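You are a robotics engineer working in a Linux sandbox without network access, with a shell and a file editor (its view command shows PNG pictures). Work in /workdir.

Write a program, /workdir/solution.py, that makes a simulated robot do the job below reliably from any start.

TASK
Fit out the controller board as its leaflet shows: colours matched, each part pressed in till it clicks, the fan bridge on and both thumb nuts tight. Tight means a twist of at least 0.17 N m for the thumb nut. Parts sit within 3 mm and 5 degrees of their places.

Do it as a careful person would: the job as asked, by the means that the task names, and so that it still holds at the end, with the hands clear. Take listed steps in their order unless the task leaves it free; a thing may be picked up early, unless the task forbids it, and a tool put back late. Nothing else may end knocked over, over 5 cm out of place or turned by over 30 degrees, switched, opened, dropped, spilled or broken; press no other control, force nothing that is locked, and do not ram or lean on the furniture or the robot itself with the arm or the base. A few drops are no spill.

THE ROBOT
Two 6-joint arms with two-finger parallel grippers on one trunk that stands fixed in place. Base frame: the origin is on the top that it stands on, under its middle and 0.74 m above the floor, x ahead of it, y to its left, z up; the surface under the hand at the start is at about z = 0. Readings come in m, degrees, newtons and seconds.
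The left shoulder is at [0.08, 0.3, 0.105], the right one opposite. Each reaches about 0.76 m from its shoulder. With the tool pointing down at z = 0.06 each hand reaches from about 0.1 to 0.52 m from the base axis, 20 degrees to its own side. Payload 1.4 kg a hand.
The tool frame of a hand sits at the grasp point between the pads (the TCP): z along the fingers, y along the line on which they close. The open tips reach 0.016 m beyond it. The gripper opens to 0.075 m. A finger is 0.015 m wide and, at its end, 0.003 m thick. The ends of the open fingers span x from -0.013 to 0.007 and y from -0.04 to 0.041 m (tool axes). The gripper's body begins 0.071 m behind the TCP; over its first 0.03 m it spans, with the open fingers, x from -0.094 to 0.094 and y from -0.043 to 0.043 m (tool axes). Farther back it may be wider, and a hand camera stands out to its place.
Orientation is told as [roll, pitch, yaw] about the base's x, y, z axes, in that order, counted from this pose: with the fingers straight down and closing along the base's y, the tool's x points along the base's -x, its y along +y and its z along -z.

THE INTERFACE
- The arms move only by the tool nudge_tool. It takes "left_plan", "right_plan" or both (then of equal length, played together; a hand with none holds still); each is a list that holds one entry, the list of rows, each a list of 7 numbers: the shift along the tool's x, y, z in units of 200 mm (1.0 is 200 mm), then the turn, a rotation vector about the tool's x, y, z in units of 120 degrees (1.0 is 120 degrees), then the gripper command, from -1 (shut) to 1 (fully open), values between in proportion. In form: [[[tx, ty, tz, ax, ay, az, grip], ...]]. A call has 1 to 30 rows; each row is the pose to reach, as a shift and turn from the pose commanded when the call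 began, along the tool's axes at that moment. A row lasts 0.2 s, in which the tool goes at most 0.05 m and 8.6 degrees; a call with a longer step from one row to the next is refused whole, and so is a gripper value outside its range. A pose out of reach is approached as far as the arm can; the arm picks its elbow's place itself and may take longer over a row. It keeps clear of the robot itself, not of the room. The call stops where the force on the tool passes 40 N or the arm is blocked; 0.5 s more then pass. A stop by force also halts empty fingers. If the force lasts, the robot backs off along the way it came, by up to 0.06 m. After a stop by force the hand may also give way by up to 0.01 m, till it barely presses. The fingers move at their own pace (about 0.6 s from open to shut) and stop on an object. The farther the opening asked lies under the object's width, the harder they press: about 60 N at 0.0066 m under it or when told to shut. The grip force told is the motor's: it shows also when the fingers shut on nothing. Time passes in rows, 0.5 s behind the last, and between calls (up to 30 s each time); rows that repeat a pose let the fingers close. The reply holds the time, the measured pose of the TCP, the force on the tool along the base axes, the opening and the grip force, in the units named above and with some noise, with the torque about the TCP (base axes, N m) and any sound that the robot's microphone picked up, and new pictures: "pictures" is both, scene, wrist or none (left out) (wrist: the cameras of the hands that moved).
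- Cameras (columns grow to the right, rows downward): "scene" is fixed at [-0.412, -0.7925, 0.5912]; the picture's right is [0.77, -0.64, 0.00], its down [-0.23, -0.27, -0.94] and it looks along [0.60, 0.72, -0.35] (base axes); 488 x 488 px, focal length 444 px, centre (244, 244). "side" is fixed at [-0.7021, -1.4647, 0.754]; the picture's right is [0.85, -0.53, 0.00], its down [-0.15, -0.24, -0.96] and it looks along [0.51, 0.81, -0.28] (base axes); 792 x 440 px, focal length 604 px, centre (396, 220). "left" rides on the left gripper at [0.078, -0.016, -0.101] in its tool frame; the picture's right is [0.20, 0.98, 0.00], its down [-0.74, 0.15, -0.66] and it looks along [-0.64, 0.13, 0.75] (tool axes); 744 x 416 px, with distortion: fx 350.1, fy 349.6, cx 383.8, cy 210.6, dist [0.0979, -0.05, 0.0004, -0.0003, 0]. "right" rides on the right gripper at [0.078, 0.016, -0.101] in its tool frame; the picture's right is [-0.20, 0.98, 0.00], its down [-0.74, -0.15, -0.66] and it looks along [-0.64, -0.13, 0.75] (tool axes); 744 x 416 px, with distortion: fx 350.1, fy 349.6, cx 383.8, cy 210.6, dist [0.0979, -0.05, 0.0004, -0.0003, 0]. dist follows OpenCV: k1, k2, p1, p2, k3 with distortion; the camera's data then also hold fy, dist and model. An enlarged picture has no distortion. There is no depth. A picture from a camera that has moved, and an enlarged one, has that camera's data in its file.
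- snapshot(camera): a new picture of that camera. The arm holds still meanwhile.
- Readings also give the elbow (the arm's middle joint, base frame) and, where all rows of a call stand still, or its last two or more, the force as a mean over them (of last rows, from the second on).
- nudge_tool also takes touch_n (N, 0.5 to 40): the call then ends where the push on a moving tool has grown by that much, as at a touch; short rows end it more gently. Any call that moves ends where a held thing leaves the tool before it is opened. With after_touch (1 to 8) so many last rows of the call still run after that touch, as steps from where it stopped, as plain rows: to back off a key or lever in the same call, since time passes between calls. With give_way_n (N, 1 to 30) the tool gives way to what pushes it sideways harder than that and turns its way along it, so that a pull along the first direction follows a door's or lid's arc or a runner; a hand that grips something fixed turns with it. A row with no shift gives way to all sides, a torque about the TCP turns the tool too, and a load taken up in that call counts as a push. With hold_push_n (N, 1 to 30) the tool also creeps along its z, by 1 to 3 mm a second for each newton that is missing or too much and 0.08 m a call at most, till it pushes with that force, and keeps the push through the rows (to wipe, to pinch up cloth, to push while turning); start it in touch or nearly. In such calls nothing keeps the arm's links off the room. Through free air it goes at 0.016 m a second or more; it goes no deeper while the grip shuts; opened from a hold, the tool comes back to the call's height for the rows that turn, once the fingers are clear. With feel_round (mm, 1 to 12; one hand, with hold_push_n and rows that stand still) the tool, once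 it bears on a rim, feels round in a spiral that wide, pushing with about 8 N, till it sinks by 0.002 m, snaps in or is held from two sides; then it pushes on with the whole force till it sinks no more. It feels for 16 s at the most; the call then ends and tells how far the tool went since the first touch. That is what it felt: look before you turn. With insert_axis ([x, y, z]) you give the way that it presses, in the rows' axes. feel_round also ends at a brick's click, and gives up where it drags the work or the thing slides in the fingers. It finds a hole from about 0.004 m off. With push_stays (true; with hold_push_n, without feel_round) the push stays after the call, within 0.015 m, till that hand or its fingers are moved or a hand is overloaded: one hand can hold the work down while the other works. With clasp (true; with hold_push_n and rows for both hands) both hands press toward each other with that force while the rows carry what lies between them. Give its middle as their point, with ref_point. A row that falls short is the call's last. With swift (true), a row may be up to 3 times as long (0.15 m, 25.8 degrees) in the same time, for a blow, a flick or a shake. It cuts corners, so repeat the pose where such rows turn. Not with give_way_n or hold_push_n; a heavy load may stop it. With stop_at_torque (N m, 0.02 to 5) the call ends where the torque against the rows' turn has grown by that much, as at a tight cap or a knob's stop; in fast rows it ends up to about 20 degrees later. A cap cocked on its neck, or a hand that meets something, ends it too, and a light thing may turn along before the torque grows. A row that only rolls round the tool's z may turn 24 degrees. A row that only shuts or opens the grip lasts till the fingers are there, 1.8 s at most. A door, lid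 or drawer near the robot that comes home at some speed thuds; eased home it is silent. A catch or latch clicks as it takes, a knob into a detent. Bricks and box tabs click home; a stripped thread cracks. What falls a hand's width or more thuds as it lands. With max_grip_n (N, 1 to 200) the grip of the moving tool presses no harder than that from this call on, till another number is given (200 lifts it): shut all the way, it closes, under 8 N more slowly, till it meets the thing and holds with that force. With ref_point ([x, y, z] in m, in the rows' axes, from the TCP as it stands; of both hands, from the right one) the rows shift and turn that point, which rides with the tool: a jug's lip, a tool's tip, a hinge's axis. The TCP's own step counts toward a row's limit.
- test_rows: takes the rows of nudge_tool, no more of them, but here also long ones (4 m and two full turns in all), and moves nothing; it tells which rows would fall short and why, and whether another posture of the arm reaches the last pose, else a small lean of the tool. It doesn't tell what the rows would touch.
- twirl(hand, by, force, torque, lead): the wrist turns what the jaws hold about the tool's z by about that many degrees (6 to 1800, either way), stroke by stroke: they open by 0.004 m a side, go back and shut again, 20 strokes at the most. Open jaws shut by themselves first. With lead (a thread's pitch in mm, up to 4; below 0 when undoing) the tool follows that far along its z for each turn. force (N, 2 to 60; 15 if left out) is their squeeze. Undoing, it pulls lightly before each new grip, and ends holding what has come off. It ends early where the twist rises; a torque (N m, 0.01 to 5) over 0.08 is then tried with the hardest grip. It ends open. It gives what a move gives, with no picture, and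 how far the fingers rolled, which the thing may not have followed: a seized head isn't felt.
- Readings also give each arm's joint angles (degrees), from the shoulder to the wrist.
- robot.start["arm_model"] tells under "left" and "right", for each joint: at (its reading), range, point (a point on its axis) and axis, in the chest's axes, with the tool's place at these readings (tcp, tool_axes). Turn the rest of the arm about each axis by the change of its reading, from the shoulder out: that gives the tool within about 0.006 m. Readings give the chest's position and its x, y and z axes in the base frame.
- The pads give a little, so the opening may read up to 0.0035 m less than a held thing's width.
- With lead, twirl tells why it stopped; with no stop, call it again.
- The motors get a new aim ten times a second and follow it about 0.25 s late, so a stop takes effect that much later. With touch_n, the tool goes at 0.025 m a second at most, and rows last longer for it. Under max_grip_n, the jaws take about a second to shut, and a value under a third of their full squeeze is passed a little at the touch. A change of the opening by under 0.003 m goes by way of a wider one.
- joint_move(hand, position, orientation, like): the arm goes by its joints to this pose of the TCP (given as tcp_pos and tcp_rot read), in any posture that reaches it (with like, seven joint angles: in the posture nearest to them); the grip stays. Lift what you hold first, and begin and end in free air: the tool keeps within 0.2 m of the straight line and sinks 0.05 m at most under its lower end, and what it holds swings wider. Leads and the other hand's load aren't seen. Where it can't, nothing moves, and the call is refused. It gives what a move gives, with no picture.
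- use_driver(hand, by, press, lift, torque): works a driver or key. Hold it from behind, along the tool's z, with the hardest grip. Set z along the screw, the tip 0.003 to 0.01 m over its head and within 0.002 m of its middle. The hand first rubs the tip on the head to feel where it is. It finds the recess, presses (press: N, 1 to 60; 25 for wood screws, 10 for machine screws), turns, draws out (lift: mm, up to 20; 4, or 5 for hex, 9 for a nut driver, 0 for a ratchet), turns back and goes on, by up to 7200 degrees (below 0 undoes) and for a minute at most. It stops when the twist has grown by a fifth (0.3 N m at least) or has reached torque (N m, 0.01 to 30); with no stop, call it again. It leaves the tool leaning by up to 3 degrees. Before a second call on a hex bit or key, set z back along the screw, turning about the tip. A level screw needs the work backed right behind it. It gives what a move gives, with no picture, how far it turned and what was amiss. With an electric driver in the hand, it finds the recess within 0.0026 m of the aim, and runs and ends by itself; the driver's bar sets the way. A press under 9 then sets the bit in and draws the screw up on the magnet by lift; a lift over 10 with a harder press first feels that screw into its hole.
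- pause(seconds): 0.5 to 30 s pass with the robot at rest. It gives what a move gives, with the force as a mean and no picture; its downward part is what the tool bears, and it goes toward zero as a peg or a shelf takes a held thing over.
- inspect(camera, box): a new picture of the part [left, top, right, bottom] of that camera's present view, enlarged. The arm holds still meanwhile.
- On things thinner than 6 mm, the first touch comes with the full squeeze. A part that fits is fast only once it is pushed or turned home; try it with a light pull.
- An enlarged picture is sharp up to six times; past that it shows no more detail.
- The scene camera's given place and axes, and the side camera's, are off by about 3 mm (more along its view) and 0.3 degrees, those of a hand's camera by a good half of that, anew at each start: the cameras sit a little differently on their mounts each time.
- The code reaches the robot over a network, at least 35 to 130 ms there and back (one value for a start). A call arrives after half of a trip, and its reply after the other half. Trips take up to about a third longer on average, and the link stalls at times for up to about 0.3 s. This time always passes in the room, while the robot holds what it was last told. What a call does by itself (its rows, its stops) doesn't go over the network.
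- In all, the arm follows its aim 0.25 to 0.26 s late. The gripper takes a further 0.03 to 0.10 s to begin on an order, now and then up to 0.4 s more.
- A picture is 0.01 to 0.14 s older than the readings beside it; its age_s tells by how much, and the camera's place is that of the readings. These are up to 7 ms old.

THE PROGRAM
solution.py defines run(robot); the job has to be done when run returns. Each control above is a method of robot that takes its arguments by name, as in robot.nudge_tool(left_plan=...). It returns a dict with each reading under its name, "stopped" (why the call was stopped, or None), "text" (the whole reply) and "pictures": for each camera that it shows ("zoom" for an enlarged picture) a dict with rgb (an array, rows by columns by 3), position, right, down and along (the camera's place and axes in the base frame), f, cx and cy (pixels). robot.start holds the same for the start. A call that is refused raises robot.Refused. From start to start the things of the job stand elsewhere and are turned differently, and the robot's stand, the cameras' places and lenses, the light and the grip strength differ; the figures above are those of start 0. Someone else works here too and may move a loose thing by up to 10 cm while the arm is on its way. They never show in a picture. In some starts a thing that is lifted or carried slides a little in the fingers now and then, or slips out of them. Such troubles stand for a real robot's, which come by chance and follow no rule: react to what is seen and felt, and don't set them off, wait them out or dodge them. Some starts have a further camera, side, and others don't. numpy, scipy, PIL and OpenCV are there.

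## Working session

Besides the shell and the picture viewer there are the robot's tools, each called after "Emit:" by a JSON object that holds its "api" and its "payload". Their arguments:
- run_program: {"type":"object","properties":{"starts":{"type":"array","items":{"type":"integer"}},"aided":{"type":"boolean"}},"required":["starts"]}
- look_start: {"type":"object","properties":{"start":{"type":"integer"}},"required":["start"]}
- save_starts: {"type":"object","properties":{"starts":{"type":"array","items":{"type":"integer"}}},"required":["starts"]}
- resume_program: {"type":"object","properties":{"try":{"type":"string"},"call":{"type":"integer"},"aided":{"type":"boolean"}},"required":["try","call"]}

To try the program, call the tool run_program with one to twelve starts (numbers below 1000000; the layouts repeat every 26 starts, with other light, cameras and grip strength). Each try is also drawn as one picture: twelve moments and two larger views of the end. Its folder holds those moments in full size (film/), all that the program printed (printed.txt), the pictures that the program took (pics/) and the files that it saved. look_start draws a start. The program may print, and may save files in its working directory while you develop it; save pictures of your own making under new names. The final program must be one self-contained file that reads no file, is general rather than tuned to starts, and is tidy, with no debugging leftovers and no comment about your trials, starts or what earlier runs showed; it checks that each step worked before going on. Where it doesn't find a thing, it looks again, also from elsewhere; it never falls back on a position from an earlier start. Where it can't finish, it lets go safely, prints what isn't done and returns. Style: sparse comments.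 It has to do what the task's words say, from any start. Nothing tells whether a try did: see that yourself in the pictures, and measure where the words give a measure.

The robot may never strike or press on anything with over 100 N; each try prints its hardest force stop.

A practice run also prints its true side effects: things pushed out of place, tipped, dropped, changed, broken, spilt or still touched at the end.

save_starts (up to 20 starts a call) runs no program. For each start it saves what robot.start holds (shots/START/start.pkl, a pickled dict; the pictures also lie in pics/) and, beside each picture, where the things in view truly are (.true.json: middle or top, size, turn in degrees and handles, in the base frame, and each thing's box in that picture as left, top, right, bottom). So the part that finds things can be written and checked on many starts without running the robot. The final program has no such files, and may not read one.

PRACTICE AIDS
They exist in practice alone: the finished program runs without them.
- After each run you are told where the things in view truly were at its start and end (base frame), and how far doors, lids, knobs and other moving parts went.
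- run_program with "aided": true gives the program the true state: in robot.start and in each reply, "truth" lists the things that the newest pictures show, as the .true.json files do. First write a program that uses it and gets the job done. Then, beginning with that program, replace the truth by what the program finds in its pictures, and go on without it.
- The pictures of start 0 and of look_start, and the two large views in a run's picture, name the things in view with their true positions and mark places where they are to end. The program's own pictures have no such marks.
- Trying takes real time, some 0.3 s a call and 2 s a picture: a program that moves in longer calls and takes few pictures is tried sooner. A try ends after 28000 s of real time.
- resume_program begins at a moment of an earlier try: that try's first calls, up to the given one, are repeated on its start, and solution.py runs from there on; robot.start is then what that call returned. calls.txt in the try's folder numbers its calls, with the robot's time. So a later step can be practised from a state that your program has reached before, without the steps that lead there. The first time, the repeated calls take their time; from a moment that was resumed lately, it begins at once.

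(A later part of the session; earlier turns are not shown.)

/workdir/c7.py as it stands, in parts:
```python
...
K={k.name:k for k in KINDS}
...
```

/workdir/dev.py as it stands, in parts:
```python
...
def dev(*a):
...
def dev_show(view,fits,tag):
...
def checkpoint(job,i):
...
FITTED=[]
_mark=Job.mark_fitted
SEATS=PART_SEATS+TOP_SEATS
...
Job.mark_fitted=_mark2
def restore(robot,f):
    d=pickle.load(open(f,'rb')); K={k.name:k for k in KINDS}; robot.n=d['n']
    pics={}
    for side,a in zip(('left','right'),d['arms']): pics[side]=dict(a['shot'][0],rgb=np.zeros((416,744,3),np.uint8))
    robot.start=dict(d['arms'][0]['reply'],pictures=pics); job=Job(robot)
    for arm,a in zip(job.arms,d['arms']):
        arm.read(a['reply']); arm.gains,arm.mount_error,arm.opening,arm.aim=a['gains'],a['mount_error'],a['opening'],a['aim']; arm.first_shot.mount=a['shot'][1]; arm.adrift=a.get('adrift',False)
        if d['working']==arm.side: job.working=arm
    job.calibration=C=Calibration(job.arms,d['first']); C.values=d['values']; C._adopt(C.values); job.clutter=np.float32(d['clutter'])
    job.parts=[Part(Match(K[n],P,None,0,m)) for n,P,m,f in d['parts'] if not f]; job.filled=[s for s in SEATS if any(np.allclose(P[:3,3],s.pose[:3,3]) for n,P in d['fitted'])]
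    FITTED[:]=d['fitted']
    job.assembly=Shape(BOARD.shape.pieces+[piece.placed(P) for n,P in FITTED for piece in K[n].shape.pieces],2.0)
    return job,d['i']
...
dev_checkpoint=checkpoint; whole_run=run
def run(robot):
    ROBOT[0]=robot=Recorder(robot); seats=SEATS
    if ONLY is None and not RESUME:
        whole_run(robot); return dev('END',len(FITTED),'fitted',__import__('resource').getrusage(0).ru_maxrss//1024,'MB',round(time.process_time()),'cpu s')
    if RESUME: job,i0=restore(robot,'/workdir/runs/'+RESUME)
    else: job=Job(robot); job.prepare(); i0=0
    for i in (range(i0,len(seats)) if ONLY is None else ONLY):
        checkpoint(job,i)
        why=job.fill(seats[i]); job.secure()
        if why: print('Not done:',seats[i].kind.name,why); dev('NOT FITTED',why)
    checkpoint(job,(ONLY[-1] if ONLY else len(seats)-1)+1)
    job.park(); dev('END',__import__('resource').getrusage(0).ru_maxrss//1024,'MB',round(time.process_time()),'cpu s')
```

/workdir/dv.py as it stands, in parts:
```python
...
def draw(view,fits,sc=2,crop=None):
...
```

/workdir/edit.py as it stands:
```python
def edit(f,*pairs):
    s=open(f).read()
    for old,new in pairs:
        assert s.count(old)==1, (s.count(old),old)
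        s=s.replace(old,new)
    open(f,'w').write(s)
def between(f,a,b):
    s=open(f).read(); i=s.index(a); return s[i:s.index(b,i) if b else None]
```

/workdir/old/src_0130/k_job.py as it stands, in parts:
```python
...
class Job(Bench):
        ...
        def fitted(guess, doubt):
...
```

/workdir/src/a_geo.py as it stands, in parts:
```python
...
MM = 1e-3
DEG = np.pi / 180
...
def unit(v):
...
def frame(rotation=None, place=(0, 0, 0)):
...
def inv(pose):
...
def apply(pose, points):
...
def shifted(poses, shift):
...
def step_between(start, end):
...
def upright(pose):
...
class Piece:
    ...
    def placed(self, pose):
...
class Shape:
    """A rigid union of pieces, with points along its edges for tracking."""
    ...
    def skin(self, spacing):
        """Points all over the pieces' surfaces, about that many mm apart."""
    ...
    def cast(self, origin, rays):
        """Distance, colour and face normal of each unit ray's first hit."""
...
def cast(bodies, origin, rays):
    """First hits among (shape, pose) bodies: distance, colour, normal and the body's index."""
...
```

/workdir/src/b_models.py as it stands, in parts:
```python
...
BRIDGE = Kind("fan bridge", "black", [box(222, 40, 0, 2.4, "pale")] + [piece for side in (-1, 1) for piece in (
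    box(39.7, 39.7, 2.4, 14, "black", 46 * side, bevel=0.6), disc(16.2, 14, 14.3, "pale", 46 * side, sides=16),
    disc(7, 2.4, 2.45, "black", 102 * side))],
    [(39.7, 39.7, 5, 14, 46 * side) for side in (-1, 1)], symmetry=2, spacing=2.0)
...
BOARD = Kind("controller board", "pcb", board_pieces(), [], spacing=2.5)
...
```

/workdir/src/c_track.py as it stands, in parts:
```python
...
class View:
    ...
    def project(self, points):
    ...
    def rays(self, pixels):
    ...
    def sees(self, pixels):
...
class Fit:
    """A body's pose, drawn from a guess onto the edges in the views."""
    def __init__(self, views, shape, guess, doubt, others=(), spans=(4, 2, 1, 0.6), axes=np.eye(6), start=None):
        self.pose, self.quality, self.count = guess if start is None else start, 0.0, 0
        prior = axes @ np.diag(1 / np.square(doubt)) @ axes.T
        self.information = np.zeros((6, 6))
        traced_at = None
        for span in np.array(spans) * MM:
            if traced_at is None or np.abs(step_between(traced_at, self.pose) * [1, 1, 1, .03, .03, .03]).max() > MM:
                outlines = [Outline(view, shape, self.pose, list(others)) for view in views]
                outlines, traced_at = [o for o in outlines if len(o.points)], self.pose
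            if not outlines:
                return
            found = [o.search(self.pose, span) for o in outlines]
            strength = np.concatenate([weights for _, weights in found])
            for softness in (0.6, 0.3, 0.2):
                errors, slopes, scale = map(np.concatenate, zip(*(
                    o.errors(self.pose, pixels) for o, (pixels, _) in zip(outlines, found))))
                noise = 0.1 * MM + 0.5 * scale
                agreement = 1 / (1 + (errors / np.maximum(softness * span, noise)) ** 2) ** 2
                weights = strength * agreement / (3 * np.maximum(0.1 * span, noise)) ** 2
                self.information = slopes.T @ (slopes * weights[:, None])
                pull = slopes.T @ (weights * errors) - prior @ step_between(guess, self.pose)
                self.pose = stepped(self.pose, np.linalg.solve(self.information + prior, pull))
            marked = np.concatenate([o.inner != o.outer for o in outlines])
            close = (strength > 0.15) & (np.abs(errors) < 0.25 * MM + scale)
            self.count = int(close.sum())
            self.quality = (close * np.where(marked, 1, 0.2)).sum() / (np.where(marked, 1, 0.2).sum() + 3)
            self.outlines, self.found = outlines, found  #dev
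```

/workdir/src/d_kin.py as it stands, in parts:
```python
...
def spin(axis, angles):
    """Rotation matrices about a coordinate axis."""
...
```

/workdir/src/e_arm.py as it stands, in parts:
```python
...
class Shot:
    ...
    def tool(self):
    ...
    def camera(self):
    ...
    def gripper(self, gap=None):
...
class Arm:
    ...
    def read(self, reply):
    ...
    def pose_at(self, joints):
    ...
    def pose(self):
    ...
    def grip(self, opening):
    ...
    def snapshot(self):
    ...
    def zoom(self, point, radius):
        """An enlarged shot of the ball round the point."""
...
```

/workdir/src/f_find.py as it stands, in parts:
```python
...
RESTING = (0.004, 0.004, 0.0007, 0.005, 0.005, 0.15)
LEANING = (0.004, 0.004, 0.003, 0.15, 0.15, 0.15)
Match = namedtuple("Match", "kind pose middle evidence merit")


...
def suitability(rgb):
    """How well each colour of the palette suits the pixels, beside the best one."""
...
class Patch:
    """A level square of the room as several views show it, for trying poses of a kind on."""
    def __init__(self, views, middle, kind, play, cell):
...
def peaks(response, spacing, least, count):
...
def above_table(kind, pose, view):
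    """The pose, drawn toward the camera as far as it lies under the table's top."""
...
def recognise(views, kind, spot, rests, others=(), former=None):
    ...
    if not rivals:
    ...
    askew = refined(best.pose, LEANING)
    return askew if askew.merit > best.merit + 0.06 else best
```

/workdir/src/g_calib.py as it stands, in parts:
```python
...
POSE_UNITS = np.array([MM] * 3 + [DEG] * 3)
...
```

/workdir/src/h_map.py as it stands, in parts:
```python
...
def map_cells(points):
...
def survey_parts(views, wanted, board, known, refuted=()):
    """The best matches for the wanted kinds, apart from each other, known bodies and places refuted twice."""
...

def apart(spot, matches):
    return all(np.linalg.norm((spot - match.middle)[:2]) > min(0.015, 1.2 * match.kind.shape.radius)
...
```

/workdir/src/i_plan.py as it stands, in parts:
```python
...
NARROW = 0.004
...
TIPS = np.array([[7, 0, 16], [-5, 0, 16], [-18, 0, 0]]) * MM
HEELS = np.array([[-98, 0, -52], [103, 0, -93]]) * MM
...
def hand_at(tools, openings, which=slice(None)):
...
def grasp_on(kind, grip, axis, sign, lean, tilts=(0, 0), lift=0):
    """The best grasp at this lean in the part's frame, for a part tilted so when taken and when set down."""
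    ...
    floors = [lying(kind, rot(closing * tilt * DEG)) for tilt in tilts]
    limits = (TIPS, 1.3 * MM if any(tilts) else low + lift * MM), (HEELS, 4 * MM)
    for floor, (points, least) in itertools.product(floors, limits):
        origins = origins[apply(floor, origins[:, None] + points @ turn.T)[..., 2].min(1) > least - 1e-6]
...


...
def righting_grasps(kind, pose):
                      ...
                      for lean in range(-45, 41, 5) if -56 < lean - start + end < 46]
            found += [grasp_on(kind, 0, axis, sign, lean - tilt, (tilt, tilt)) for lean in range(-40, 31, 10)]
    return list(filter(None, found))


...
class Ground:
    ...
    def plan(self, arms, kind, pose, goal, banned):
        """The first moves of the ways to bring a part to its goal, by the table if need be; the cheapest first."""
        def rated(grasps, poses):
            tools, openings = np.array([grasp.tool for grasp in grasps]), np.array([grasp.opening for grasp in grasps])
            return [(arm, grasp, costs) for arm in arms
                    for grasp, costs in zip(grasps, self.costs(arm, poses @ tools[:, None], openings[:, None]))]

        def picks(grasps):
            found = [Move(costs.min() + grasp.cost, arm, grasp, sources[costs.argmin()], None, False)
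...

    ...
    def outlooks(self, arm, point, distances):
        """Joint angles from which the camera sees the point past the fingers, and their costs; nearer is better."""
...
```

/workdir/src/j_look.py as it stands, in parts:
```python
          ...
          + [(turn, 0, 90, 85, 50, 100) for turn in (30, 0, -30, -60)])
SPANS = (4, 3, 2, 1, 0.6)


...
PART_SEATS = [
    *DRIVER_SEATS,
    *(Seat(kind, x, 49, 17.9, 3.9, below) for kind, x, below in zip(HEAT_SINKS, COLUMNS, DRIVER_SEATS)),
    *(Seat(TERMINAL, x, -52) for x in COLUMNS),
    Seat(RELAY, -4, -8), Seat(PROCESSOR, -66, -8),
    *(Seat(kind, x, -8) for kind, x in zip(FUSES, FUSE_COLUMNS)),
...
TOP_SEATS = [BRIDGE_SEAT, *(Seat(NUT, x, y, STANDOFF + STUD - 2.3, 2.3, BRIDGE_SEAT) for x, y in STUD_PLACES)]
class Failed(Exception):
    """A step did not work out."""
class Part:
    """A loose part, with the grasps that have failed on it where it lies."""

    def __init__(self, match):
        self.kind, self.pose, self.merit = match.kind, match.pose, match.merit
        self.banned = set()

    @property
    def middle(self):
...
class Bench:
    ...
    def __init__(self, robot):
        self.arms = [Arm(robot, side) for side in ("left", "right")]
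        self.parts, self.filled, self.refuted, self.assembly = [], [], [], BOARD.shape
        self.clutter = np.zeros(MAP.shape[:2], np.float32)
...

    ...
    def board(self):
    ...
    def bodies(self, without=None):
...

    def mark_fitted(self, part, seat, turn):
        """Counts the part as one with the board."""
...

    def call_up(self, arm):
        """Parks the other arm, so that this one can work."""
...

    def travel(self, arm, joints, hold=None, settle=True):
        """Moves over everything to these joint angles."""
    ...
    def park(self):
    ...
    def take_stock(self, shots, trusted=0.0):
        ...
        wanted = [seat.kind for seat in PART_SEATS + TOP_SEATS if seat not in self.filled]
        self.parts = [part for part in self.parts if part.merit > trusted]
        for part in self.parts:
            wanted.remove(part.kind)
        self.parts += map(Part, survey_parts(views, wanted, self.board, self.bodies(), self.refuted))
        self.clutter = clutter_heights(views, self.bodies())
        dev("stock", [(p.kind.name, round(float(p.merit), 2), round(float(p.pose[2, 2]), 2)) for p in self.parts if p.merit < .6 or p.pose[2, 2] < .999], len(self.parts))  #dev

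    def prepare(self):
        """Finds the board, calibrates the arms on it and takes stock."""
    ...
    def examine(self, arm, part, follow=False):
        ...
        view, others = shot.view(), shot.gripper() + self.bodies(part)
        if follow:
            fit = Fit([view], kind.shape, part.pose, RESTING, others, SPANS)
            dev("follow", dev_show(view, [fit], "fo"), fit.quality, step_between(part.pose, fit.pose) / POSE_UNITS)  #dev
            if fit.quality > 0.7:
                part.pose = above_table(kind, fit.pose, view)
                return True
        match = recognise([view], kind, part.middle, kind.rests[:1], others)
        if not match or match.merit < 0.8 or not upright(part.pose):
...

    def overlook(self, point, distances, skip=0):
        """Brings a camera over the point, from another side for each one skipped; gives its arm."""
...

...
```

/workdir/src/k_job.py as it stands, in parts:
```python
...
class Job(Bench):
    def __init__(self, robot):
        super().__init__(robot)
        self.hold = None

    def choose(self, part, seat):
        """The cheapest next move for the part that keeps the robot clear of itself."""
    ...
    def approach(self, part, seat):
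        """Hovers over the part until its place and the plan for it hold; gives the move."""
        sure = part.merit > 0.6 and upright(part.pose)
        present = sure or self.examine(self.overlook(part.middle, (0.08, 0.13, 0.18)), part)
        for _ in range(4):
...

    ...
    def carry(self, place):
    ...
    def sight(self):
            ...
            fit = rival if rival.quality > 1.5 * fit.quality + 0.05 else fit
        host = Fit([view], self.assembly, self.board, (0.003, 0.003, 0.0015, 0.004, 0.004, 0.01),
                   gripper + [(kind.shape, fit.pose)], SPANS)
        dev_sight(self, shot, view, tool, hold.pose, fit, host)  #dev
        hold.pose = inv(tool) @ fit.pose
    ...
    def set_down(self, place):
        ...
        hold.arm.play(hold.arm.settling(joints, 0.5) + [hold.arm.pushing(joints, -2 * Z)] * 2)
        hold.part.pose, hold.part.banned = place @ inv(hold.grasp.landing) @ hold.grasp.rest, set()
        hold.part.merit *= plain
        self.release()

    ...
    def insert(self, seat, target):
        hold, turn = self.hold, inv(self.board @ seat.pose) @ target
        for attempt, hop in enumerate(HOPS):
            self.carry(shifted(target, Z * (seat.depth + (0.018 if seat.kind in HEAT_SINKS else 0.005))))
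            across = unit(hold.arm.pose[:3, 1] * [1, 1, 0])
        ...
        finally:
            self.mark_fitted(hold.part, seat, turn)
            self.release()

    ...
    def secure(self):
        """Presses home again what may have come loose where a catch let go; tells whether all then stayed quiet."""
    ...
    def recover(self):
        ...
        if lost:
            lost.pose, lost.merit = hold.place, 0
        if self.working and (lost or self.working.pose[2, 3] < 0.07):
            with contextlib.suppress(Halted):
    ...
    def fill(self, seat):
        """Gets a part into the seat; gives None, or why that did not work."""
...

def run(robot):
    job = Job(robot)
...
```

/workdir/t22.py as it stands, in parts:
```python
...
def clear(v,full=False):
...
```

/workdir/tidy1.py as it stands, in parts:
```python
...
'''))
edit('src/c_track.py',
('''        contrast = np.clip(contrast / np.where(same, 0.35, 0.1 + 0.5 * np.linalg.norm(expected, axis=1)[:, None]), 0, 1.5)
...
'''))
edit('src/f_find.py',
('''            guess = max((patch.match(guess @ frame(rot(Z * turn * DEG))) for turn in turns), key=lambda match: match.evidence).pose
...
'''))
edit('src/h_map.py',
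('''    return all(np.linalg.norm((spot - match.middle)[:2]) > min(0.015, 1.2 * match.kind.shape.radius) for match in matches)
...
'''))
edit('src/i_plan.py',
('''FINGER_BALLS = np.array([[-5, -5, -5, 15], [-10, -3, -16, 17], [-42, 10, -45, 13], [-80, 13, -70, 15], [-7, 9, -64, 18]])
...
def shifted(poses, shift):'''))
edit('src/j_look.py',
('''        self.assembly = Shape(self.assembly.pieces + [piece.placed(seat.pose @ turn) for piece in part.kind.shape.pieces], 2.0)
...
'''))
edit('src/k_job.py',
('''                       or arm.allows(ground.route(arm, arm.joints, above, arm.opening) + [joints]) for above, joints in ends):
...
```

```bash
cd /workdir && nproc && cat > e1.py <<'EOF'
from edit import edit, between
edit('src/i_plan.py',
('''        def rated(grasps, poses):
            tools, openings = np.array([grasp.tool for grasp in grasps]), np.array([grasp.opening for grasp in grasps])
            return [(arm, grasp, costs) for arm in arms
                    for grasp, costs in zip(grasps, self.costs(arm, poses @ tools[:, None], openings[:, None]))]
''','''        def rated(grasps, poses):
            tools = poses @ np.array([[grasp.tool] for grasp in grasps])
            gaps = np.array([[grasp.opening, grasp.width - NARROW] for grasp in grasps])
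            return [(arm, grasp, costs) for arm in arms for grasp, costs in zip(grasps, np.maximum(
                self.costs(arm, tools, gaps[:, :1]), self.costs(arm, tools, gaps[:, 1:])))]
'''),
('''    limits = (TIPS, 1.3 * MM if any(tilts) else low + lift * MM), (HEELS, 4 * MM)
''','''    limits = (TIPS, (1.3 * MM if any(tilts) else low) + lift * MM), (HEELS, 4 * MM)
'''),
('''            found += [grasp_on(kind, 0, axis, sign, lean - tilt, (tilt, tilt)) for lean in range(-40, 31, 10)]
''','''            found += [grasp_on(kind, 0, axis, sign, lean - tilt, (tilt, tilt), lift)
                      for lean in range(-40, 31, 10) for lift in (0, 3, 6, 9, 12)]
'''))
edit('src/f_find.py',
('''LEANING = (0.004, 0.004, 0.003, 0.15, 0.15, 0.15)
''','''LEANING = (0.004, 0.004, 0.003, 0.15, 0.15, 0.15)
SPANS = (4, 3, 2, 1, 0.6)
'''),
('''    return askew if askew.merit > best.merit + 0.06 else best
''','''    return askew if askew.merit > best.merit + 0.06 else best


def recognise_perched(views, kind, middle, others):
    """The best match of a part that lies in any attitude round this middle."""
    def centred(turn, centre):
        return frame(turn, centre - turn @ kind.shape.centre)

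    def refined(pose):
        fit = Fit(views, kind.shape, pose, LEANING, others, (4, *SPANS))
        merit = (patch.match(fit.pose).merit + fit.quality) / 2
        return Match(kind, fit.pose, apply(fit.pose, kind.shape.centre), fit.count, merit)

    patch = Patch(views, middle, kind, 0.008, kind.shape.radius / 18)
    turns = [spin(2, yaw * DEG) @ spin(0, tilt * DEG) @ spin(2, roll) for tilt in range(0, 181, 18)
             for roll in np.linspace(0, 2 * np.pi, 4 * round(4 * np.sin(tilt * DEG)) or 1, endpoint=False)
             for yaw in range(0, 360, 18) if roll < 2 * np.pi / kind.symmetry]
    matches = sorted((patch.match(centred(turn, middle)) for turn in turns), key=lambda match: -match.evidence)
    best = max((refined(match.pose) for match in matches[:20]), key=lambda match: match.merit)
    flipped = [centred(best.pose[:3, :3] @ flip, best.middle) for flip in Rotation.create_group("O").as_matrix()]
    return max(map(refined, flipped), key=lambda match: match.merit)
'''))
edit('src/h_map.py',
('''def apart(spot, matches):''','''def strays(views, kind, board, known):
    """The places over the board where the views show the kind's colour though no known body has it there."""
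    cell = 0.003
    points = apply(board, np.moveaxis(np.indices((94, 66, 22)), 0, -1) * cell - [0.14, 0.098, 0.009])
    votes = np.zeros(points.shape[:3])
    for view in views:
        eye, shares = view.pose[:3, 3], suitability(view.image[::2, ::2])[..., kind.colour]
        reach, colour, _, _ = cast(known, eye, view.rays(np.indices(shares.shape).reshape(2, -1).T[:, ::-1] * 2.0))
        shares[ndimage.binary_dilation((colour == kind.colour).reshape(shares.shape), iterations=2)] = 0
        pixels = view.project(points)
        shown = view.sees(pixels)
        cells = tuple((pixels[shown] / 2 + 0.5).astype(int).T[::-1])
        votes[shown] += shares[cells] * (np.linalg.norm(points[shown] - eye, axis=1) < reach.reshape(shares.shape)[cells])
    response = ndimage.gaussian_filter((votes / len(views)) ** 2, 0.3 * kind.shape.radius / cell, mode="constant")
    dev("  strays", [(points[tuple(peak)] / MM, round(float(response[tuple(peak)]), 2)) for peak in peaks(response, 9, 0.02, 4)])  #dev
    return [points[tuple(peak)] for peak in peaks(response, 9, 0.06, 2)]


def apart(spot, matches):'''))
edit('src/j_look.py',
('''SPANS = (4, 3, 2, 1, 0.6)
''','''NUDGED = (0.003, 0.003, 0.0015, 0.004, 0.004, 0.01)
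LATCHED = (0.0005, 0.0005, 0.0005, 0.02, 0.02, 0.02)
'''),
('''    def __init__(self, match):
        self.kind, self.pose, self.merit = match.kind, match.pose, match.merit
        self.banned = set()
''','''    def __init__(self, kind, pose, merit=0.0):
        self.kind = kind
        self.lies(pose, merit)

    def lies(self, pose, merit, perched=False):
        """Notes its new place and how sure that is; a perched part lies on the board."""
        self.pose, self.merit, self.perched, self.banned = pose, merit, perched, set()
'''),
('''self.parts, self.filled, self.refuted, self.assembly = [], [], [], BOARD.shape''','''self.parts, self.filled, self.refuted, self.assembly = [], {}, [], BOARD.shape'''),
(between('src/j_look.py','    def mark_fitted','    def call_up'),
'''    def fitted(self, without=None):
        return [(seat.kind.shape, self.board @ pose) for seat, pose in self.filled.items() if seat is not without]

    def reassemble(self):
        """Counts the fitted parts as one with the board."""
        pieces = [piece.placed(pose) for seat, pose in self.filled.items() for piece in seat.kind.shape.pieces]
        self.assembly = Shape(BOARD.shape.pieces + pieces, 2.0)

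'''),
('''        self.parts = [part for part in self.parts if part.merit > trusted]
''','''        self.parts = [part for part in self.parts if part.merit > trusted or part.perched]
'''),
('''        self.parts += map(Part, survey_parts(views, wanted, self.board, self.bodies(), self.refuted))
''','''        matches = survey_parts(views, wanted, self.board, self.bodies(), self.refuted)
        self.parts += [Part(match.kind, match.pose, match.merit) for match in matches]
'''),
('''        if follow:
            fit = Fit([view], kind.shape, part.pose, RESTING, others, SPANS)
            dev("follow", dev_show(view, [fit], "fo"), fit.quality, step_between(part.pose, fit.pose) / POSE_UNITS)  #dev
            if fit.quality > 0.7:
                part.pose = above_table(kind, fit.pose, view)
                return True
''','''        if follow or part.perched:
            fit = Fit([view], kind.shape, part.pose, RESTING, others, SPANS)
            dev("follow", dev_show(view, [fit], "fo"), fit.quality, step_between(part.pose, fit.pose) / POSE_UNITS)  #dev
            if fit.quality > 0.7 or part.perched:
                part.pose = above_table(kind, fit.pose, view)
                return fit.quality > 0.3
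'''),
(between('src/j_look.py','    def overlook',None),
'''    def overlook(self, point, distances, earlier=()):
        """Brings a camera over the point, from another side than the earlier views; gives its arm."""
        ground, options = self.ground(), []
        for arm in self.arms:
            postures, costs = ground.outlooks(arm, point, distances)
            sights = unit((arm.pose_at(postures) @ arm.first_shot.mount)[:, :3, 3] - point)
            costs += 0.3 * np.abs(postures - arm.joints).max(1) + 0.5 * (arm is not self.working)
            costs += 10 * np.maximum(0.8 - sights[:, 2], 0)
            for view in earlier:
                costs += 6 * np.maximum(0.7 - np.linalg.norm(sights - unit(view.pose[:3, 3] - point), axis=1), 0)
            options += zip(costs, itertools.repeat(arm), postures)
        if not options:
            raise Failed("there is no way to look at it")
        _, arm, joints = min(options, key=lambda option: option[0])
        arm.opening = NARROW
        self.travel(arm, joints, settle=False)
        return arm

    def board_views(self, point, radius, count):
        """Enlarged views of a ball on the board from several sides, each set right by the board's edges."""
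        views = []
        for _ in range(count):
            with contextlib.suppress(Failed, Halted):
                shot = self.overlook(point, (0.05 + radius, 0.1 + radius), views).zoom(point, radius)
                view = shot.view()
                host = Fit([view], self.assembly, self.board, NUDGED, shot.gripper(), SPANS)
                view.pose = self.board @ inv(host.pose) @ view.pose
                view.shot, view.host = shot, (host.quality, host.count, step_between(self.board, host.pose) / POSE_UNITS)  #dev
                views.append(view)
        dev_views(self, views, point, radius)  #dev
        return views

    def search_table(self, part):
        views = []
        for least in (0.55, 0.5, 0.45):
            with contextlib.suppress(Failed, Halted):
                views.append(self.overlook(part.middle * [1, 1, 0], (0.19, 0.25), views).snapshot().view())
                for match in survey_parts(views, [part.kind], self.board, self.bodies(part), self.refuted):
                    dev("found again", match.middle / MM, match.merit, match.pose[2, 2])  #dev
                    if match.merit > least:
                        part.lies(match.pose, min(match.merit, 0.59))
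                        return True
        return False

    def search_board(self, part):
        views, others = self.board_views(self.board[:3, 3], 0.125, 3), self.bodies(part)
        for spot in strays(views, part.kind, self.board, others) if views else ():
            closer = self.board_views(spot, part.kind.shape.radius + 0.018, 3)
            match = recognise_perched(closer or views, part.kind, spot, others)
            dev_perched(self, closer, match, others)  #dev
            if match.merit > 0.45:
                part.lies(match.pose, match.merit, perched=True)
                return True
        return False

    def search(self, part):
        """Looks round the place where a part was last; gives it up if it isn't there."""
        outside = (np.abs(apply(inv(self.board), part.middle)) - BOARD.shape.corners.max(0))[:2].max()
        if not (outside < 0.03 and self.search_board(part) or self.search_table(part)):
            self.parts.remove(part)

    def check_seats(self):
        """Looks whether the fitted parts are all still in their seats, and searches for those that aren't."""
        def missing(seat, views):
            others = [(BOARD.shape, self.board)] + self.fitted(seat)
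            fit = Fit(views, seat.kind.shape, self.board @ self.filled[seat], LATCHED, others, SPANS[2:])
            dev("  seat", seat.kind.name, len(views), round(fit.quality, 2), fit.count)  #dev
            return bool(views) and fit.quality < 0.35

        views, strayed = self.board_views(self.board[:3, 3], 0.125, 2), []
        for seat in [seat for seat in PART_SEATS if seat in self.filled and missing(seat, views)]:
            place = self.board @ seat.pose
            if missing(seat, self.board_views(apply(place, seat.kind.shape.centre), seat.kind.shape.radius + 0.018, 2)):
                strayed.append(Part(seat.kind, self.board @ self.filled.pop(seat)))
        self.reassemble()
        for part in strayed:
            self.parts.append(part)
            self.search(part)
'''))
edit('src/k_job.py',
('''        sure = part.merit > 0.6 and upright(part.pose)
''','''        sure = part.perched or part.merit > 0.6 and upright(part.pose)
'''),
('''        host = Fit([view], self.assembly, self.board, (0.003, 0.003, 0.0015, 0.004, 0.004, 0.01),
                   gripper + [(kind.shape, fit.pose)], SPANS)
''','''        host = Fit([view], self.assembly, self.board, NUDGED, gripper + [(kind.shape, fit.pose)], SPANS)
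'''),
('''        hold.part.pose, hold.part.banned = place @ inv(hold.grasp.landing) @ hold.grasp.rest, set()
        hold.part.merit *= plain
''','''        hold.part.lies(place @ inv(hold.grasp.landing) @ hold.grasp.rest, hold.part.merit * plain)
'''),
('''            self.mark_fitted(hold.part, seat, turn)
''','''            self.parts.remove(hold.part)
            self.filled[seat] = seat.pose @ turn
            self.reassemble()
'''),
('''            lost.pose, lost.merit = hold.place, 0
''','''            lost.lies(hold.place, 0)
'''),
('''        hold, turn = self.hold, inv(self.board @ seat.pose) @ target
''','''        hold, turn = self.hold, inv(self.board @ seat.pose) @ target
        dev_drop(self, seat, target)  #dev
'''))
EOF
python e1.py; cat dv.py; cat devlib.py; cat opt.py; cat m.py; cat lg.py
```

```text
2
import json,cv2,numpy as np,glob,pickle,time
np.set_printoptions(precision=2,suppress=True,linewidth=170)
def loadpic(f):
    d=json.load(open(f[:-4]+'.json')); d['rgb']=cv2.imread(f)[...,::-1].copy(); return d
def load_src(g,upto='z'):
    for f in sorted(glob.glob('/workdir/src/*.py')):
        if f.split('/')[-1][0]<=upto: exec(compile(open(f).read(),f,'exec'),g)
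def draw(view,fits,sc=2,crop=None):
    im=np.clip(view.image,0,255).astype(np.uint8)[...,::-1]
    im=cv2.resize(im,None,fx=sc,fy=sc,interpolation=cv2.INTER_CUBIC); allp=[]
    for F in fits:
        for o,(px,w) in zip(getattr(F,'outlines',[]),getattr(F,'found',[])):
            if o.view is not view: continue
            P=view.project(o.points@F.pose[:3,:3].T+F.pose[:3,3]); e=np.abs(((px-P)*o.normals).sum(1)); allp.append(P)
            for p,ww,ee in zip(P,w,e):
                c=(255,255,0) if ww>0.15 and ee<1.3 else (255,0,255) if ww>0.15 else (0,0,0)
                cv2.circle(im,tuple(int(a) for a in (p+0.5)*sc*8-4),8,c,-1,cv2.LINE_AA,3)
    if crop and allp:
        P=np.vstack(allp); c=((P.min(0)+P.max(0))/2*sc).astype(int); r=int((P.max(0)-P.min(0)).max()*sc*0.62)+8
        im=np.pad(im,((r,r),(r,r),(0,0)))[c[1]:c[1]+2*r,c[0]:c[0]+2*r]; im=cv2.resize(im,(crop,crop),interpolation=cv2.INTER_AREA)
    return im
"""dev helpers: record / replay of robot replies"""
import pickle,glob,os,cv2,numpy as np,time
class Recorder:
    def __init__(s,robot,n0=0):
        s._r=robot; s.start=robot.start; s.Refused=robot.Refused; s.f=open('replies.pkl','wb'); s.n=n0; s.t=0; s.real=0; s._dump('start',{},robot.start)
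    def _dump(s,name,kw,o):
        o={k:v for k,v in dict(o).items()}
        o['pictures']={c:{k:v for k,v in p.items() if k!='rgb'} for c,p in (o.get('pictures') or {}).items()}
        pickle.dump((s.n,name,kw,o),s.f); s.f.flush()
    def __getattr__(s,name):
        def call(**kw):
            t=time.time(); s.n+=1; o=getattr(s._r,name)(**kw); s.real+=time.time()-t; s.t=o.get('t',s.t); s._dump(name,kw,o); return o
        return call
def records(run):
    d=sorted(glob.glob(f'/workdir/runs/{run}*'))[0]; f=open(d+'/replies.pkl','rb'); out=[]
    while True:
        try: out.append(pickle.load(f))
        except EOFError: return d,out
class EndOfLog(BaseException): pass
class Replayer:
    class Refused(Exception): pass
    def __init__(s,run):
        s.d,s.L=records(run); s.i=0; s.n=0; s.t=0; s.real=0; s.files={}
        for c in('left','right','zoom'):
            F=sorted(glob.glob(f'{s.d}/pics/*_{c}.png'),key=lambda f:int(f.split('/')[-1].split('_')[0]))
            s.files.update(zip([(r[0],c) for r in s.L if c in r[3]['pictures']],F))
        s.start=s._load(s.L[0])
    def _load(s,rec):
        n,name,kw,o=rec; o=dict(o); o['pictures']={c:dict(p) for c,p in o['pictures'].items()}
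        for c,p in o['pictures'].items():
            if c in('scene','side'): continue
            im=cv2.imread(s.files[n,c]); p['rgb']=im[...,::-1].copy()
        s.n=n; s.t=o.get('t',s.t); return o
    def __getattr__(s,name):
        def call(**kw):
            s.i+=1
            if s.i>=len(s.L) or s.L[s.i][1]!=name: raise EndOfLog(f'{s.i} {name}')
            return s._load(s.L[s.i])
        return call
ONLY=None
import cv2,glob,numpy as np,sys
run=sys.argv[1]; N=sys.argv[2:]
F=[glob.glob(f'/workdir/runs/{run}*/fit{int(n):03d}*')[0] if n.isdigit() else glob.glob(f'/workdir/runs/{run}*/{n}')[0] for n in N]
c=1 if len(F)==1 else 2 if len(F)<=6 else 3; w=min(1500//c,1000); h=w*9//16
I=[cv2.resize(cv2.imread(f),(w,h),interpolation=cv2.INTER_AREA) for f in F]; I+=[I[0]*0]*(-len(I)%c)
cv2.imwrite('/workdir/v/a.png',np.vstack([np.hstack(I[i:i+c]) for i in range(0,len(I),c)]))
"""short digest of run logs: python lg.py RUN [all]"""
import sys,glob,re
for d in sorted(glob.glob(f'/workdir/runs/{sys.argv[1]}*')):
    print('==',d[14:]); L=open(d+'/log.txt').read().split('\n')
    for l in L:
        t=l.split('] ',1)[-1]; N=lambda s:[float(x) for x in re.findall(r'-?\d+\.?\d*',s)]
        keep=t.startswith(('TROUBLE','NOT','stock','END','found','  refused','calib','NOTE','AGAIN','  POP'))
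        if t.startswith('plan'): keep='False' in t or N(t)[-1]>3
        if t.startswith('examine'):
            v=N(t); keep='None' in t or v[1]<.7 or max(map(abs,v[3:6]))>8 or max(map(abs,v[6:9]))>12
        if t.startswith('sight'):
            v=N(t); keep=v[1]<.42 or max(map(abs,v[5:8]))>2.2 or abs(v[9])>4 or max(map(abs,v[11:14]))>3
        if t.startswith('  press 32') or t.startswith('  press 25') and 'snap' not in t: keep=True
        if t.startswith('  pull'): keep=N(t)[1]>2.6
        if keep: print(l[:150 if not t.startswith('calib') else 85])
```

```bash
cd /workdir && cat > e2.py <<'EOF'
from edit import edit, between
edit('src/k_job.py',
('''            for arm in self.arms:
                arm.pops.clear()
''','''            for arm in self.arms:
                arm.pops.clear()
            if pops:
                self.check_seats()
'''),
(between('src/k_job.py','def run(robot)',None).join(['\n\n','']),
'''
    def fit_out(self):
        """Fills the seats in the leaflet's order, coming back to those left empty; gives what isn't done."""
        troubles, tries = {}, dict.fromkeys(PART_SEATS + TOP_SEATS, 0)
        for seats in (PART_SEATS, PART_SEATS, TOP_SEATS):
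            while waiting := [seat for seat in seats if seat not in self.filled and tries[seat] < 4]:
                seat = min(waiting, key=lambda seat: tries[seat] > 1)
                dev_checkpoint(self, SEATS.index(seat))  #dev
                troubles[seat] = self.fill(seat)
                tries[seat] += 2 if troubles[seat] else 1
                if not self.secure():
                    troubles[seat] = "it or a neighbour keeps springing out of its catch"
            if seats is PART_SEATS and max(tries.values()) and not self.checked:
                self.check_seats()
        return [f"{seat.kind.name} ({troubles[seat] or 'it came out of its seat'})"
                for seat in tries if troubles[seat] or seat not in self.filled]


def run(robot):
    job = Job(robot)
    try:
        job.prepare()
    except (Failed, Halted) as error:
        print(f"Nothing is fitted: {error}.")
        return
    for left in job.fit_out():
        print(f"Not done: {left}.")
    with contextlib.suppress(Halted):
        job.park()
'''))
s=open('src/k_job.py').read()
i=s.index('    def fit_out'); j=s.index('def run(robot)')
s=s[:i]+'''    def fill_all(self, seats):
        """Fills the seats in their order, coming back to those that are left empty or that a part has left."""
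        tries = dict.fromkeys(seats, 0)
        while waiting := [seat for seat in seats if seat not in self.filled and tries[seat] < 4]:
            seat = min(waiting, key=lambda seat: tries[seat] > 1)
            dev_checkpoint(self, SEATS.index(seat))  #dev
            self.troubles[seat] = self.fill(seat)
            tries[seat] += 2 if self.troubles[seat] else 1
            if not self.secure():
                self.troubles[seat] = "it or a neighbour keeps springing out of its catch"
            if waiting == [seat] and seat in PART_SEATS:
                self.check_seats()


def run(robot):
    job = Job(robot)
    try:
        job.prepare()
    except (Failed, Halted) as error:
        print(f"Nothing is fitted: {error}.")
        return
    job.fill_all(PART_SEATS)
    job.fill_all(TOP_SEATS)
    for seat, trouble in job.troubles.items():
        if trouble or seat not in job.filled:
            print(f"Not done: {seat.kind.name} ({trouble or 'it came out of its seat'}).")
    with contextlib.suppress(Halted):
        job.park()
'''
s=s.replace('''        self.hold = None

    def choose''','''        self.hold, self.troubles = None, {}

    def choose''')
open('src/k_job.py','w').write(s)
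edit('src/c_track.py',
('''        self.pose, self.quality, self.count = guess if start is None else start, 0.0, 0
''','''        self.pose, self.quality, self.count, self.sought = guess if start is None else start, 0.0, 0, 0.0
'''),
('''            marked = np.concatenate([o.inner != o.outer for o in outlines])
''','''            worth = np.concatenate([np.where(o.inner != o.outer, 1, 0.2) for o in outlines])
'''),
('''            self.count = int(close.sum())
            self.quality = (close * np.where(marked, 1, 0.2)).sum() / (np.where(marked, 1, 0.2).sum() + 3)
''','''            self.count, self.sought = int(close.sum()), worth.sum()
            self.quality = worth[close].sum() / (self.sought + 3)
'''))
edit('src/j_look.py',
('''round(fit.quality, 2), fit.count)  #dev
            return bool(views) and fit.quality < 0.35
''','''round(fit.quality, 2), round(fit.sought))  #dev
            return fit.sought > 25 and fit.quality < 0.35
'''))
edit('dev.py',
(between('dev.py','_mark=Job','def restore'),'''_mark=Job.reassemble
SEATS=PART_SEATS+TOP_SEATS
def _mark2(s): FITTED[:]=[(seat.kind.name,P) for seat,P in s.filled.items()]; _mark(s)
Job.reassemble=_mark2
def dev_views(job,views,point,radius):
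    out=[]
    for v in views:
        sh=v.shot; pic=dict(sh.picture); pic['rgb']=cv2.imencode('.png',pic['rgb'])[1]
        out.append(dict(picture=pic,camera=v.pose,raw=sh.camera(),tool=sh.tool(),gains=sh.arm.gains,gap=sh.gap,side=sh.arm.side))
    pickle.dump(dict(n=ROBOT[0].n,views=out,point=point,radius=radius,board=job.board,fitted=FITTED[:],dropped=DROPPED[:],parts=[(p.kind.name,p.pose,p.perched) for p in job.parts]),open('views.pkl','ab'))
    dev('  views',round(radius*1e3),[(round(v.host[0],2),v.host[1],v.host[2][:3].round(1).tolist()) for v in views])
def dev_perched(job,views,match,others):
    F=Fit(views,match.kind.shape,match.pose,[1e-5]*6,others,spans=(.7,)); NP[0]+=1
    if views: cv2.imwrite(f'fit{NP[0]:03d}_pe.jpg',np.hstack([draw(v,[F],1.3,400) if any(o.view is v for o in getattr(F,'outlines',[])) else np.zeros((400,400,3),np.uint8) for v in views]))
    dev('NOTE perched',NP[0],match.kind.name,round(float(match.merit),2),round(F.quality,2),apply(inv(job.board),match.middle)/MM,match.pose[2,:3].round(2).tolist())
DROPS=0; DROPPED=[]; RNG=np.random.default_rng()
def dev_drop(job,seat,target):
    if seat.kind is BRIDGE or any(s==SEATS.index(seat) for s,_,_ in DROPPED) or RNG.random()>=DROPS: return
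    hold=job.hold; arm=hold.arm; g=job.ground(hold.part)
    for _ in range(50):
        d=np.r_[RNG.uniform(-1,1,2)*RNG.choice([.004,.02,.05]),0]; place=shifted(target,d)
        if (np.abs(apply(inv(job.board),place[:3,3]))[:2]>[.115,.075]).any(): continue
        P=apply(place,seat.kind.shape.skin(4)); H=hand_at((place@inv(hold.pose))[None],np.array([hold.width+.012]))[0]
        up=max((g.most[(0,*map_cells(Q))]-Q[:,2]).max() for Q in (P,H))
        place=shifted(place,Z*(max(up,-.02)+RNG.uniform(.005,.025))); break
    job.carry(place); arm.grip(hold.width+.012); arm.grip(0)
    DROPPED.append((SEATS.index(seat),seat.kind.name,place)); dev('NOTE dropped',seat.kind.name,apply(inv(job.board),place[:3,3])/MM,arm.gap)
    raise Failed('dropped on purpose')
'''),
('''[Part(Match(K[n],P,None,0,m)) for n,P,m,f in d['parts'] if not f]; job.filled=[s for s in SEATS if any(np.allclose(P[:3,3],s.pose[:3,3]) for n,P in d['fitted'])]''',
 '''[Part(K[n],P,m) for n,P,m,f in d['parts'] if not f]; job.filled={s:P for s in SEATS for n,P in d['fitted'] if np.allclose(P[:3,3],s.pose[:3,3])}'''))
EOF
python e2.py && tail -50 src/k_job.py && python build.py final && python lint.py; cat c7.py | head -40
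```

```text
        sweeps, trouble = 0, "it was not found"
        for _ in range(10):
            loose = [part for part in self.parts if part.kind is seat.kind]
            try:
                if loose:
                    part = min(loose, key=lambda part: (len(part.banned), part.middle @ self.board[:3, 0]))
                    move = self.approach(part, seat)
                    self.pick(part, move)
                    if move.final:
                        return self.insert(seat, move.target)
                    self.set_down(move.target)
                elif sweeps < 2:
                    sweeps += 1
                    self.take_stock(self.sweep(), 0.45 * sweeps)
            except (Failed, Halted) as error:
                dev("TROUBLE", seat.kind.name, repr(error))  #dev
                trouble = str(error)
                self.recover()
                if seat in self.filled:
                    break
        return trouble

    def fill_all(self, seats):
        """Fills the seats in their order, coming back to those that are left empty or that a part has left."""
        tries = dict.fromkeys(seats, 0)
        while waiting := [seat for seat in seats if seat not in self.filled and tries[seat] < 4]:
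            seat = min(waiting, key=lambda seat: tries[seat] > 1)
            dev_checkpoint(self, SEATS.index(seat))  #dev
            self.troubles[seat] = self.fill(seat)
            tries[seat] += 2 if self.troubles[seat] else 1
            if not self.secure():
                self.troubles[seat] = "it or a neighbour keeps springing out of its catch"
            if waiting == [seat] and seat in PART_SEATS:
                self.check_seats()


def run(robot):
    job = Job(robot)
    try:
        job.prepare()
    except (Failed, Halted) as error:
        print(f"Nothing is fitted: {error}.")
        return
    job.fill_all(PART_SEATS)
    job.fill_all(TOP_SEATS)
    for seat, trouble in job.troubles.items():
        if trouble or seat not in job.filled:
            print(f"Not done: {seat.kind.name} ({trouble or 'it came out of its seat'}).")
    with contextlib.suppress(Halted):
        job.park()
2170 lines
once ['numpy']
attr never read set()
dev []
1 long lines 122
from off import *
import sys
load_src(globals(),'j'); dev=print
K={k.name:k for k in KINDS}
for run in sys.argv[1:]:
    R=Replayer(run); arms=[Arm(R,h) for h in('left','right')]
    B,A=pickle.load(open(f'v/cal_{run}.pkl','rb'))
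    for a,x in zip(arms,A): a.gains,a.mount_error,a.stand,a.offsets,a.hand=x
    U,clutter=pickle.load(open(f'v/stock_{run}.pkl','rb')); clutter=np.float32(clutter); U=[[K[n],P] for n,P,m in U]; done=[]
    for S in PART_SEATS+TOP_SEATS:
        k=S.kind; c=[u for u in U if u[0] is k and not any(u is d for d in done)]
        if not c: continue
        u=min(c,key=lambda u:u[1][:3,3]@B[:3,0]); G=Ground(clutter,[(BOARD.shape,B)]+[(ARM_FOOT,a.foot) for a in arms]+[(v[0].shape,v[1]) for v in U if v is not u])
        for i in range(4):
            t=time.time(); M=G.plan(arms,k,u[1],B@S.pose,set())
            if not M: print(run,k.name,'NONE'); break
            m=M[0]; T=m.source@m.grasp.tool; q=m.arm.joints_for(T[None]); c=body_clearance(m.arm,q,m.grasp.opening)[0]
            if m.cost>2 or i: print(run,'  '*i,k.name,u[1][:2,3].round(2).tolist(),round(u[1][2,2],2),'cost',round(m.cost,1),m.final,m.arm.side,tuple(m.grasp.key),'clear',round(c*1e3),'J3',round(q[0,2]/DEG),round(m.arm.joints_for(m.target@m.grasp.tool)[2]/DEG),round(time.time()-t),'s')
            if m.final: break
            u[1]=m.target@inv(m.grasp.landing)@m.grasp.rest
        done.append(u); u[1]=B@S.pose
```

```bash
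cd /workdir && cat > e3.py <<'EOF'
from edit import edit, between
edit('src/i_plan.py',
(between('src/i_plan.py','        def rated(','        def picks('),
'''        def rated(grasps, poses):
            tools = poses @ np.array([[grasp.tool] for grasp in grasps])
            gaps = [[[grasp.opening] for grasp in grasps]]
            if apply(poses[0], kind.shape.corners)[:, 2].min() > 0.007:  # on the board, shut fingers may pinch a neighbour
                gaps.append([[grasp.width - NARROW] for grasp in grasps])
            return [(arm, grasp, costs) for arm in arms
                    for grasp, costs in zip(grasps, np.max([self.costs(arm, tools, gap) for gap in gaps], 0))]

'''),
('''            if apply(poses[0], kind.shape.corners)[:, 2].min() > 0.007:  # on the board, shut fingers may pinch a neighbour
''','''            if apply(poses[0], kind.shape.corners)[:, 2].min() > 0.007:  # on the board, shut fingers count too
'''))
edit('src/h_map.py',('''        votes[shown] += shares[cells] * (np.linalg.norm(points[shown] - eye, axis=1) < reach.reshape(shares.shape)[cells])
''','''        in_front = np.linalg.norm(points[shown] - eye, axis=1) < reach.reshape(shares.shape)[cells]
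        votes[shown] += shares[cells] * in_front
'''))
edit('dev.py',('''    checkpoint(job,(ONLY[-1]''','''    job.check_seats()
    checkpoint(job,(ONLY[-1]'''))
EOF
python e3.py && python build.py final && python lint.py && cat > opt.py <<'EOF'
DROPS=1
ONLY=[[0,4,14,8],[1,5,12,9],[2,13,15,16]][int(RNG.integers(3))]
EOF
python build.py dev.py opt.py; ls v/stock_* | head; timeout 500 python c7.py $(ls v/stock_* | head -1 | sed 's/v.stock_//; s/.pkl//')
```

```text
2173 lines
once ['numpy']
attr never read set()
dev []
0 long lines 0
2304 lines
v/stock_031_start47.pkl
v/stock_035_start42.pkl
v/stock_035_start48.pkl
v/stock_035_start51.pkl
031_start47  yellow driver module [0.57, 0.47] 1.0 cost 3.0 True left (0, 0, -1, -30, 0, 0) clear 211 J3 52 127 0 s
031_start47  blue heat sink [0.62, 0.43] 1.0 cost 4.5 True left (0, 0, 1, -40, 0, 0) clear 222 J3 47 138 1 s
031_start47  terminal block [0.08, 0.02] 1.0 cost 3.2 True left (0, 1, 1, 30, 0, 0) clear 4 J3 93 107 0 s
031_start47  terminal block [0.46, -0.02] -1.0 cost 15.9 False left (0, 1, -1, 160, 0, 0) clear 216 J3 59 93 4 s
031_start47    terminal block [0.38, 0.02] -1.0 cost 10.4 False right (0, 1, -1, -145, 0, 0) clear 214 J3 80 119 3 s
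031_start47      terminal block [0.37, 0.01] 0.0 cost 4.1 False left (0, 1, -1, -65, 0, 0) clear 209 J3 84 121 2 s
031_start47        terminal block [0.37, 0.03] 1.0 cost 0.1 True left (0, 0, -1, 0, 0, 0) clear 174 J3 72 113 0 s
031_start47  red fuse [0.54, -0.05] 1.0 cost 4.7 True right (0, 0, 1, -30, 0, 0) clear 235 J3 65 44 1 s
```

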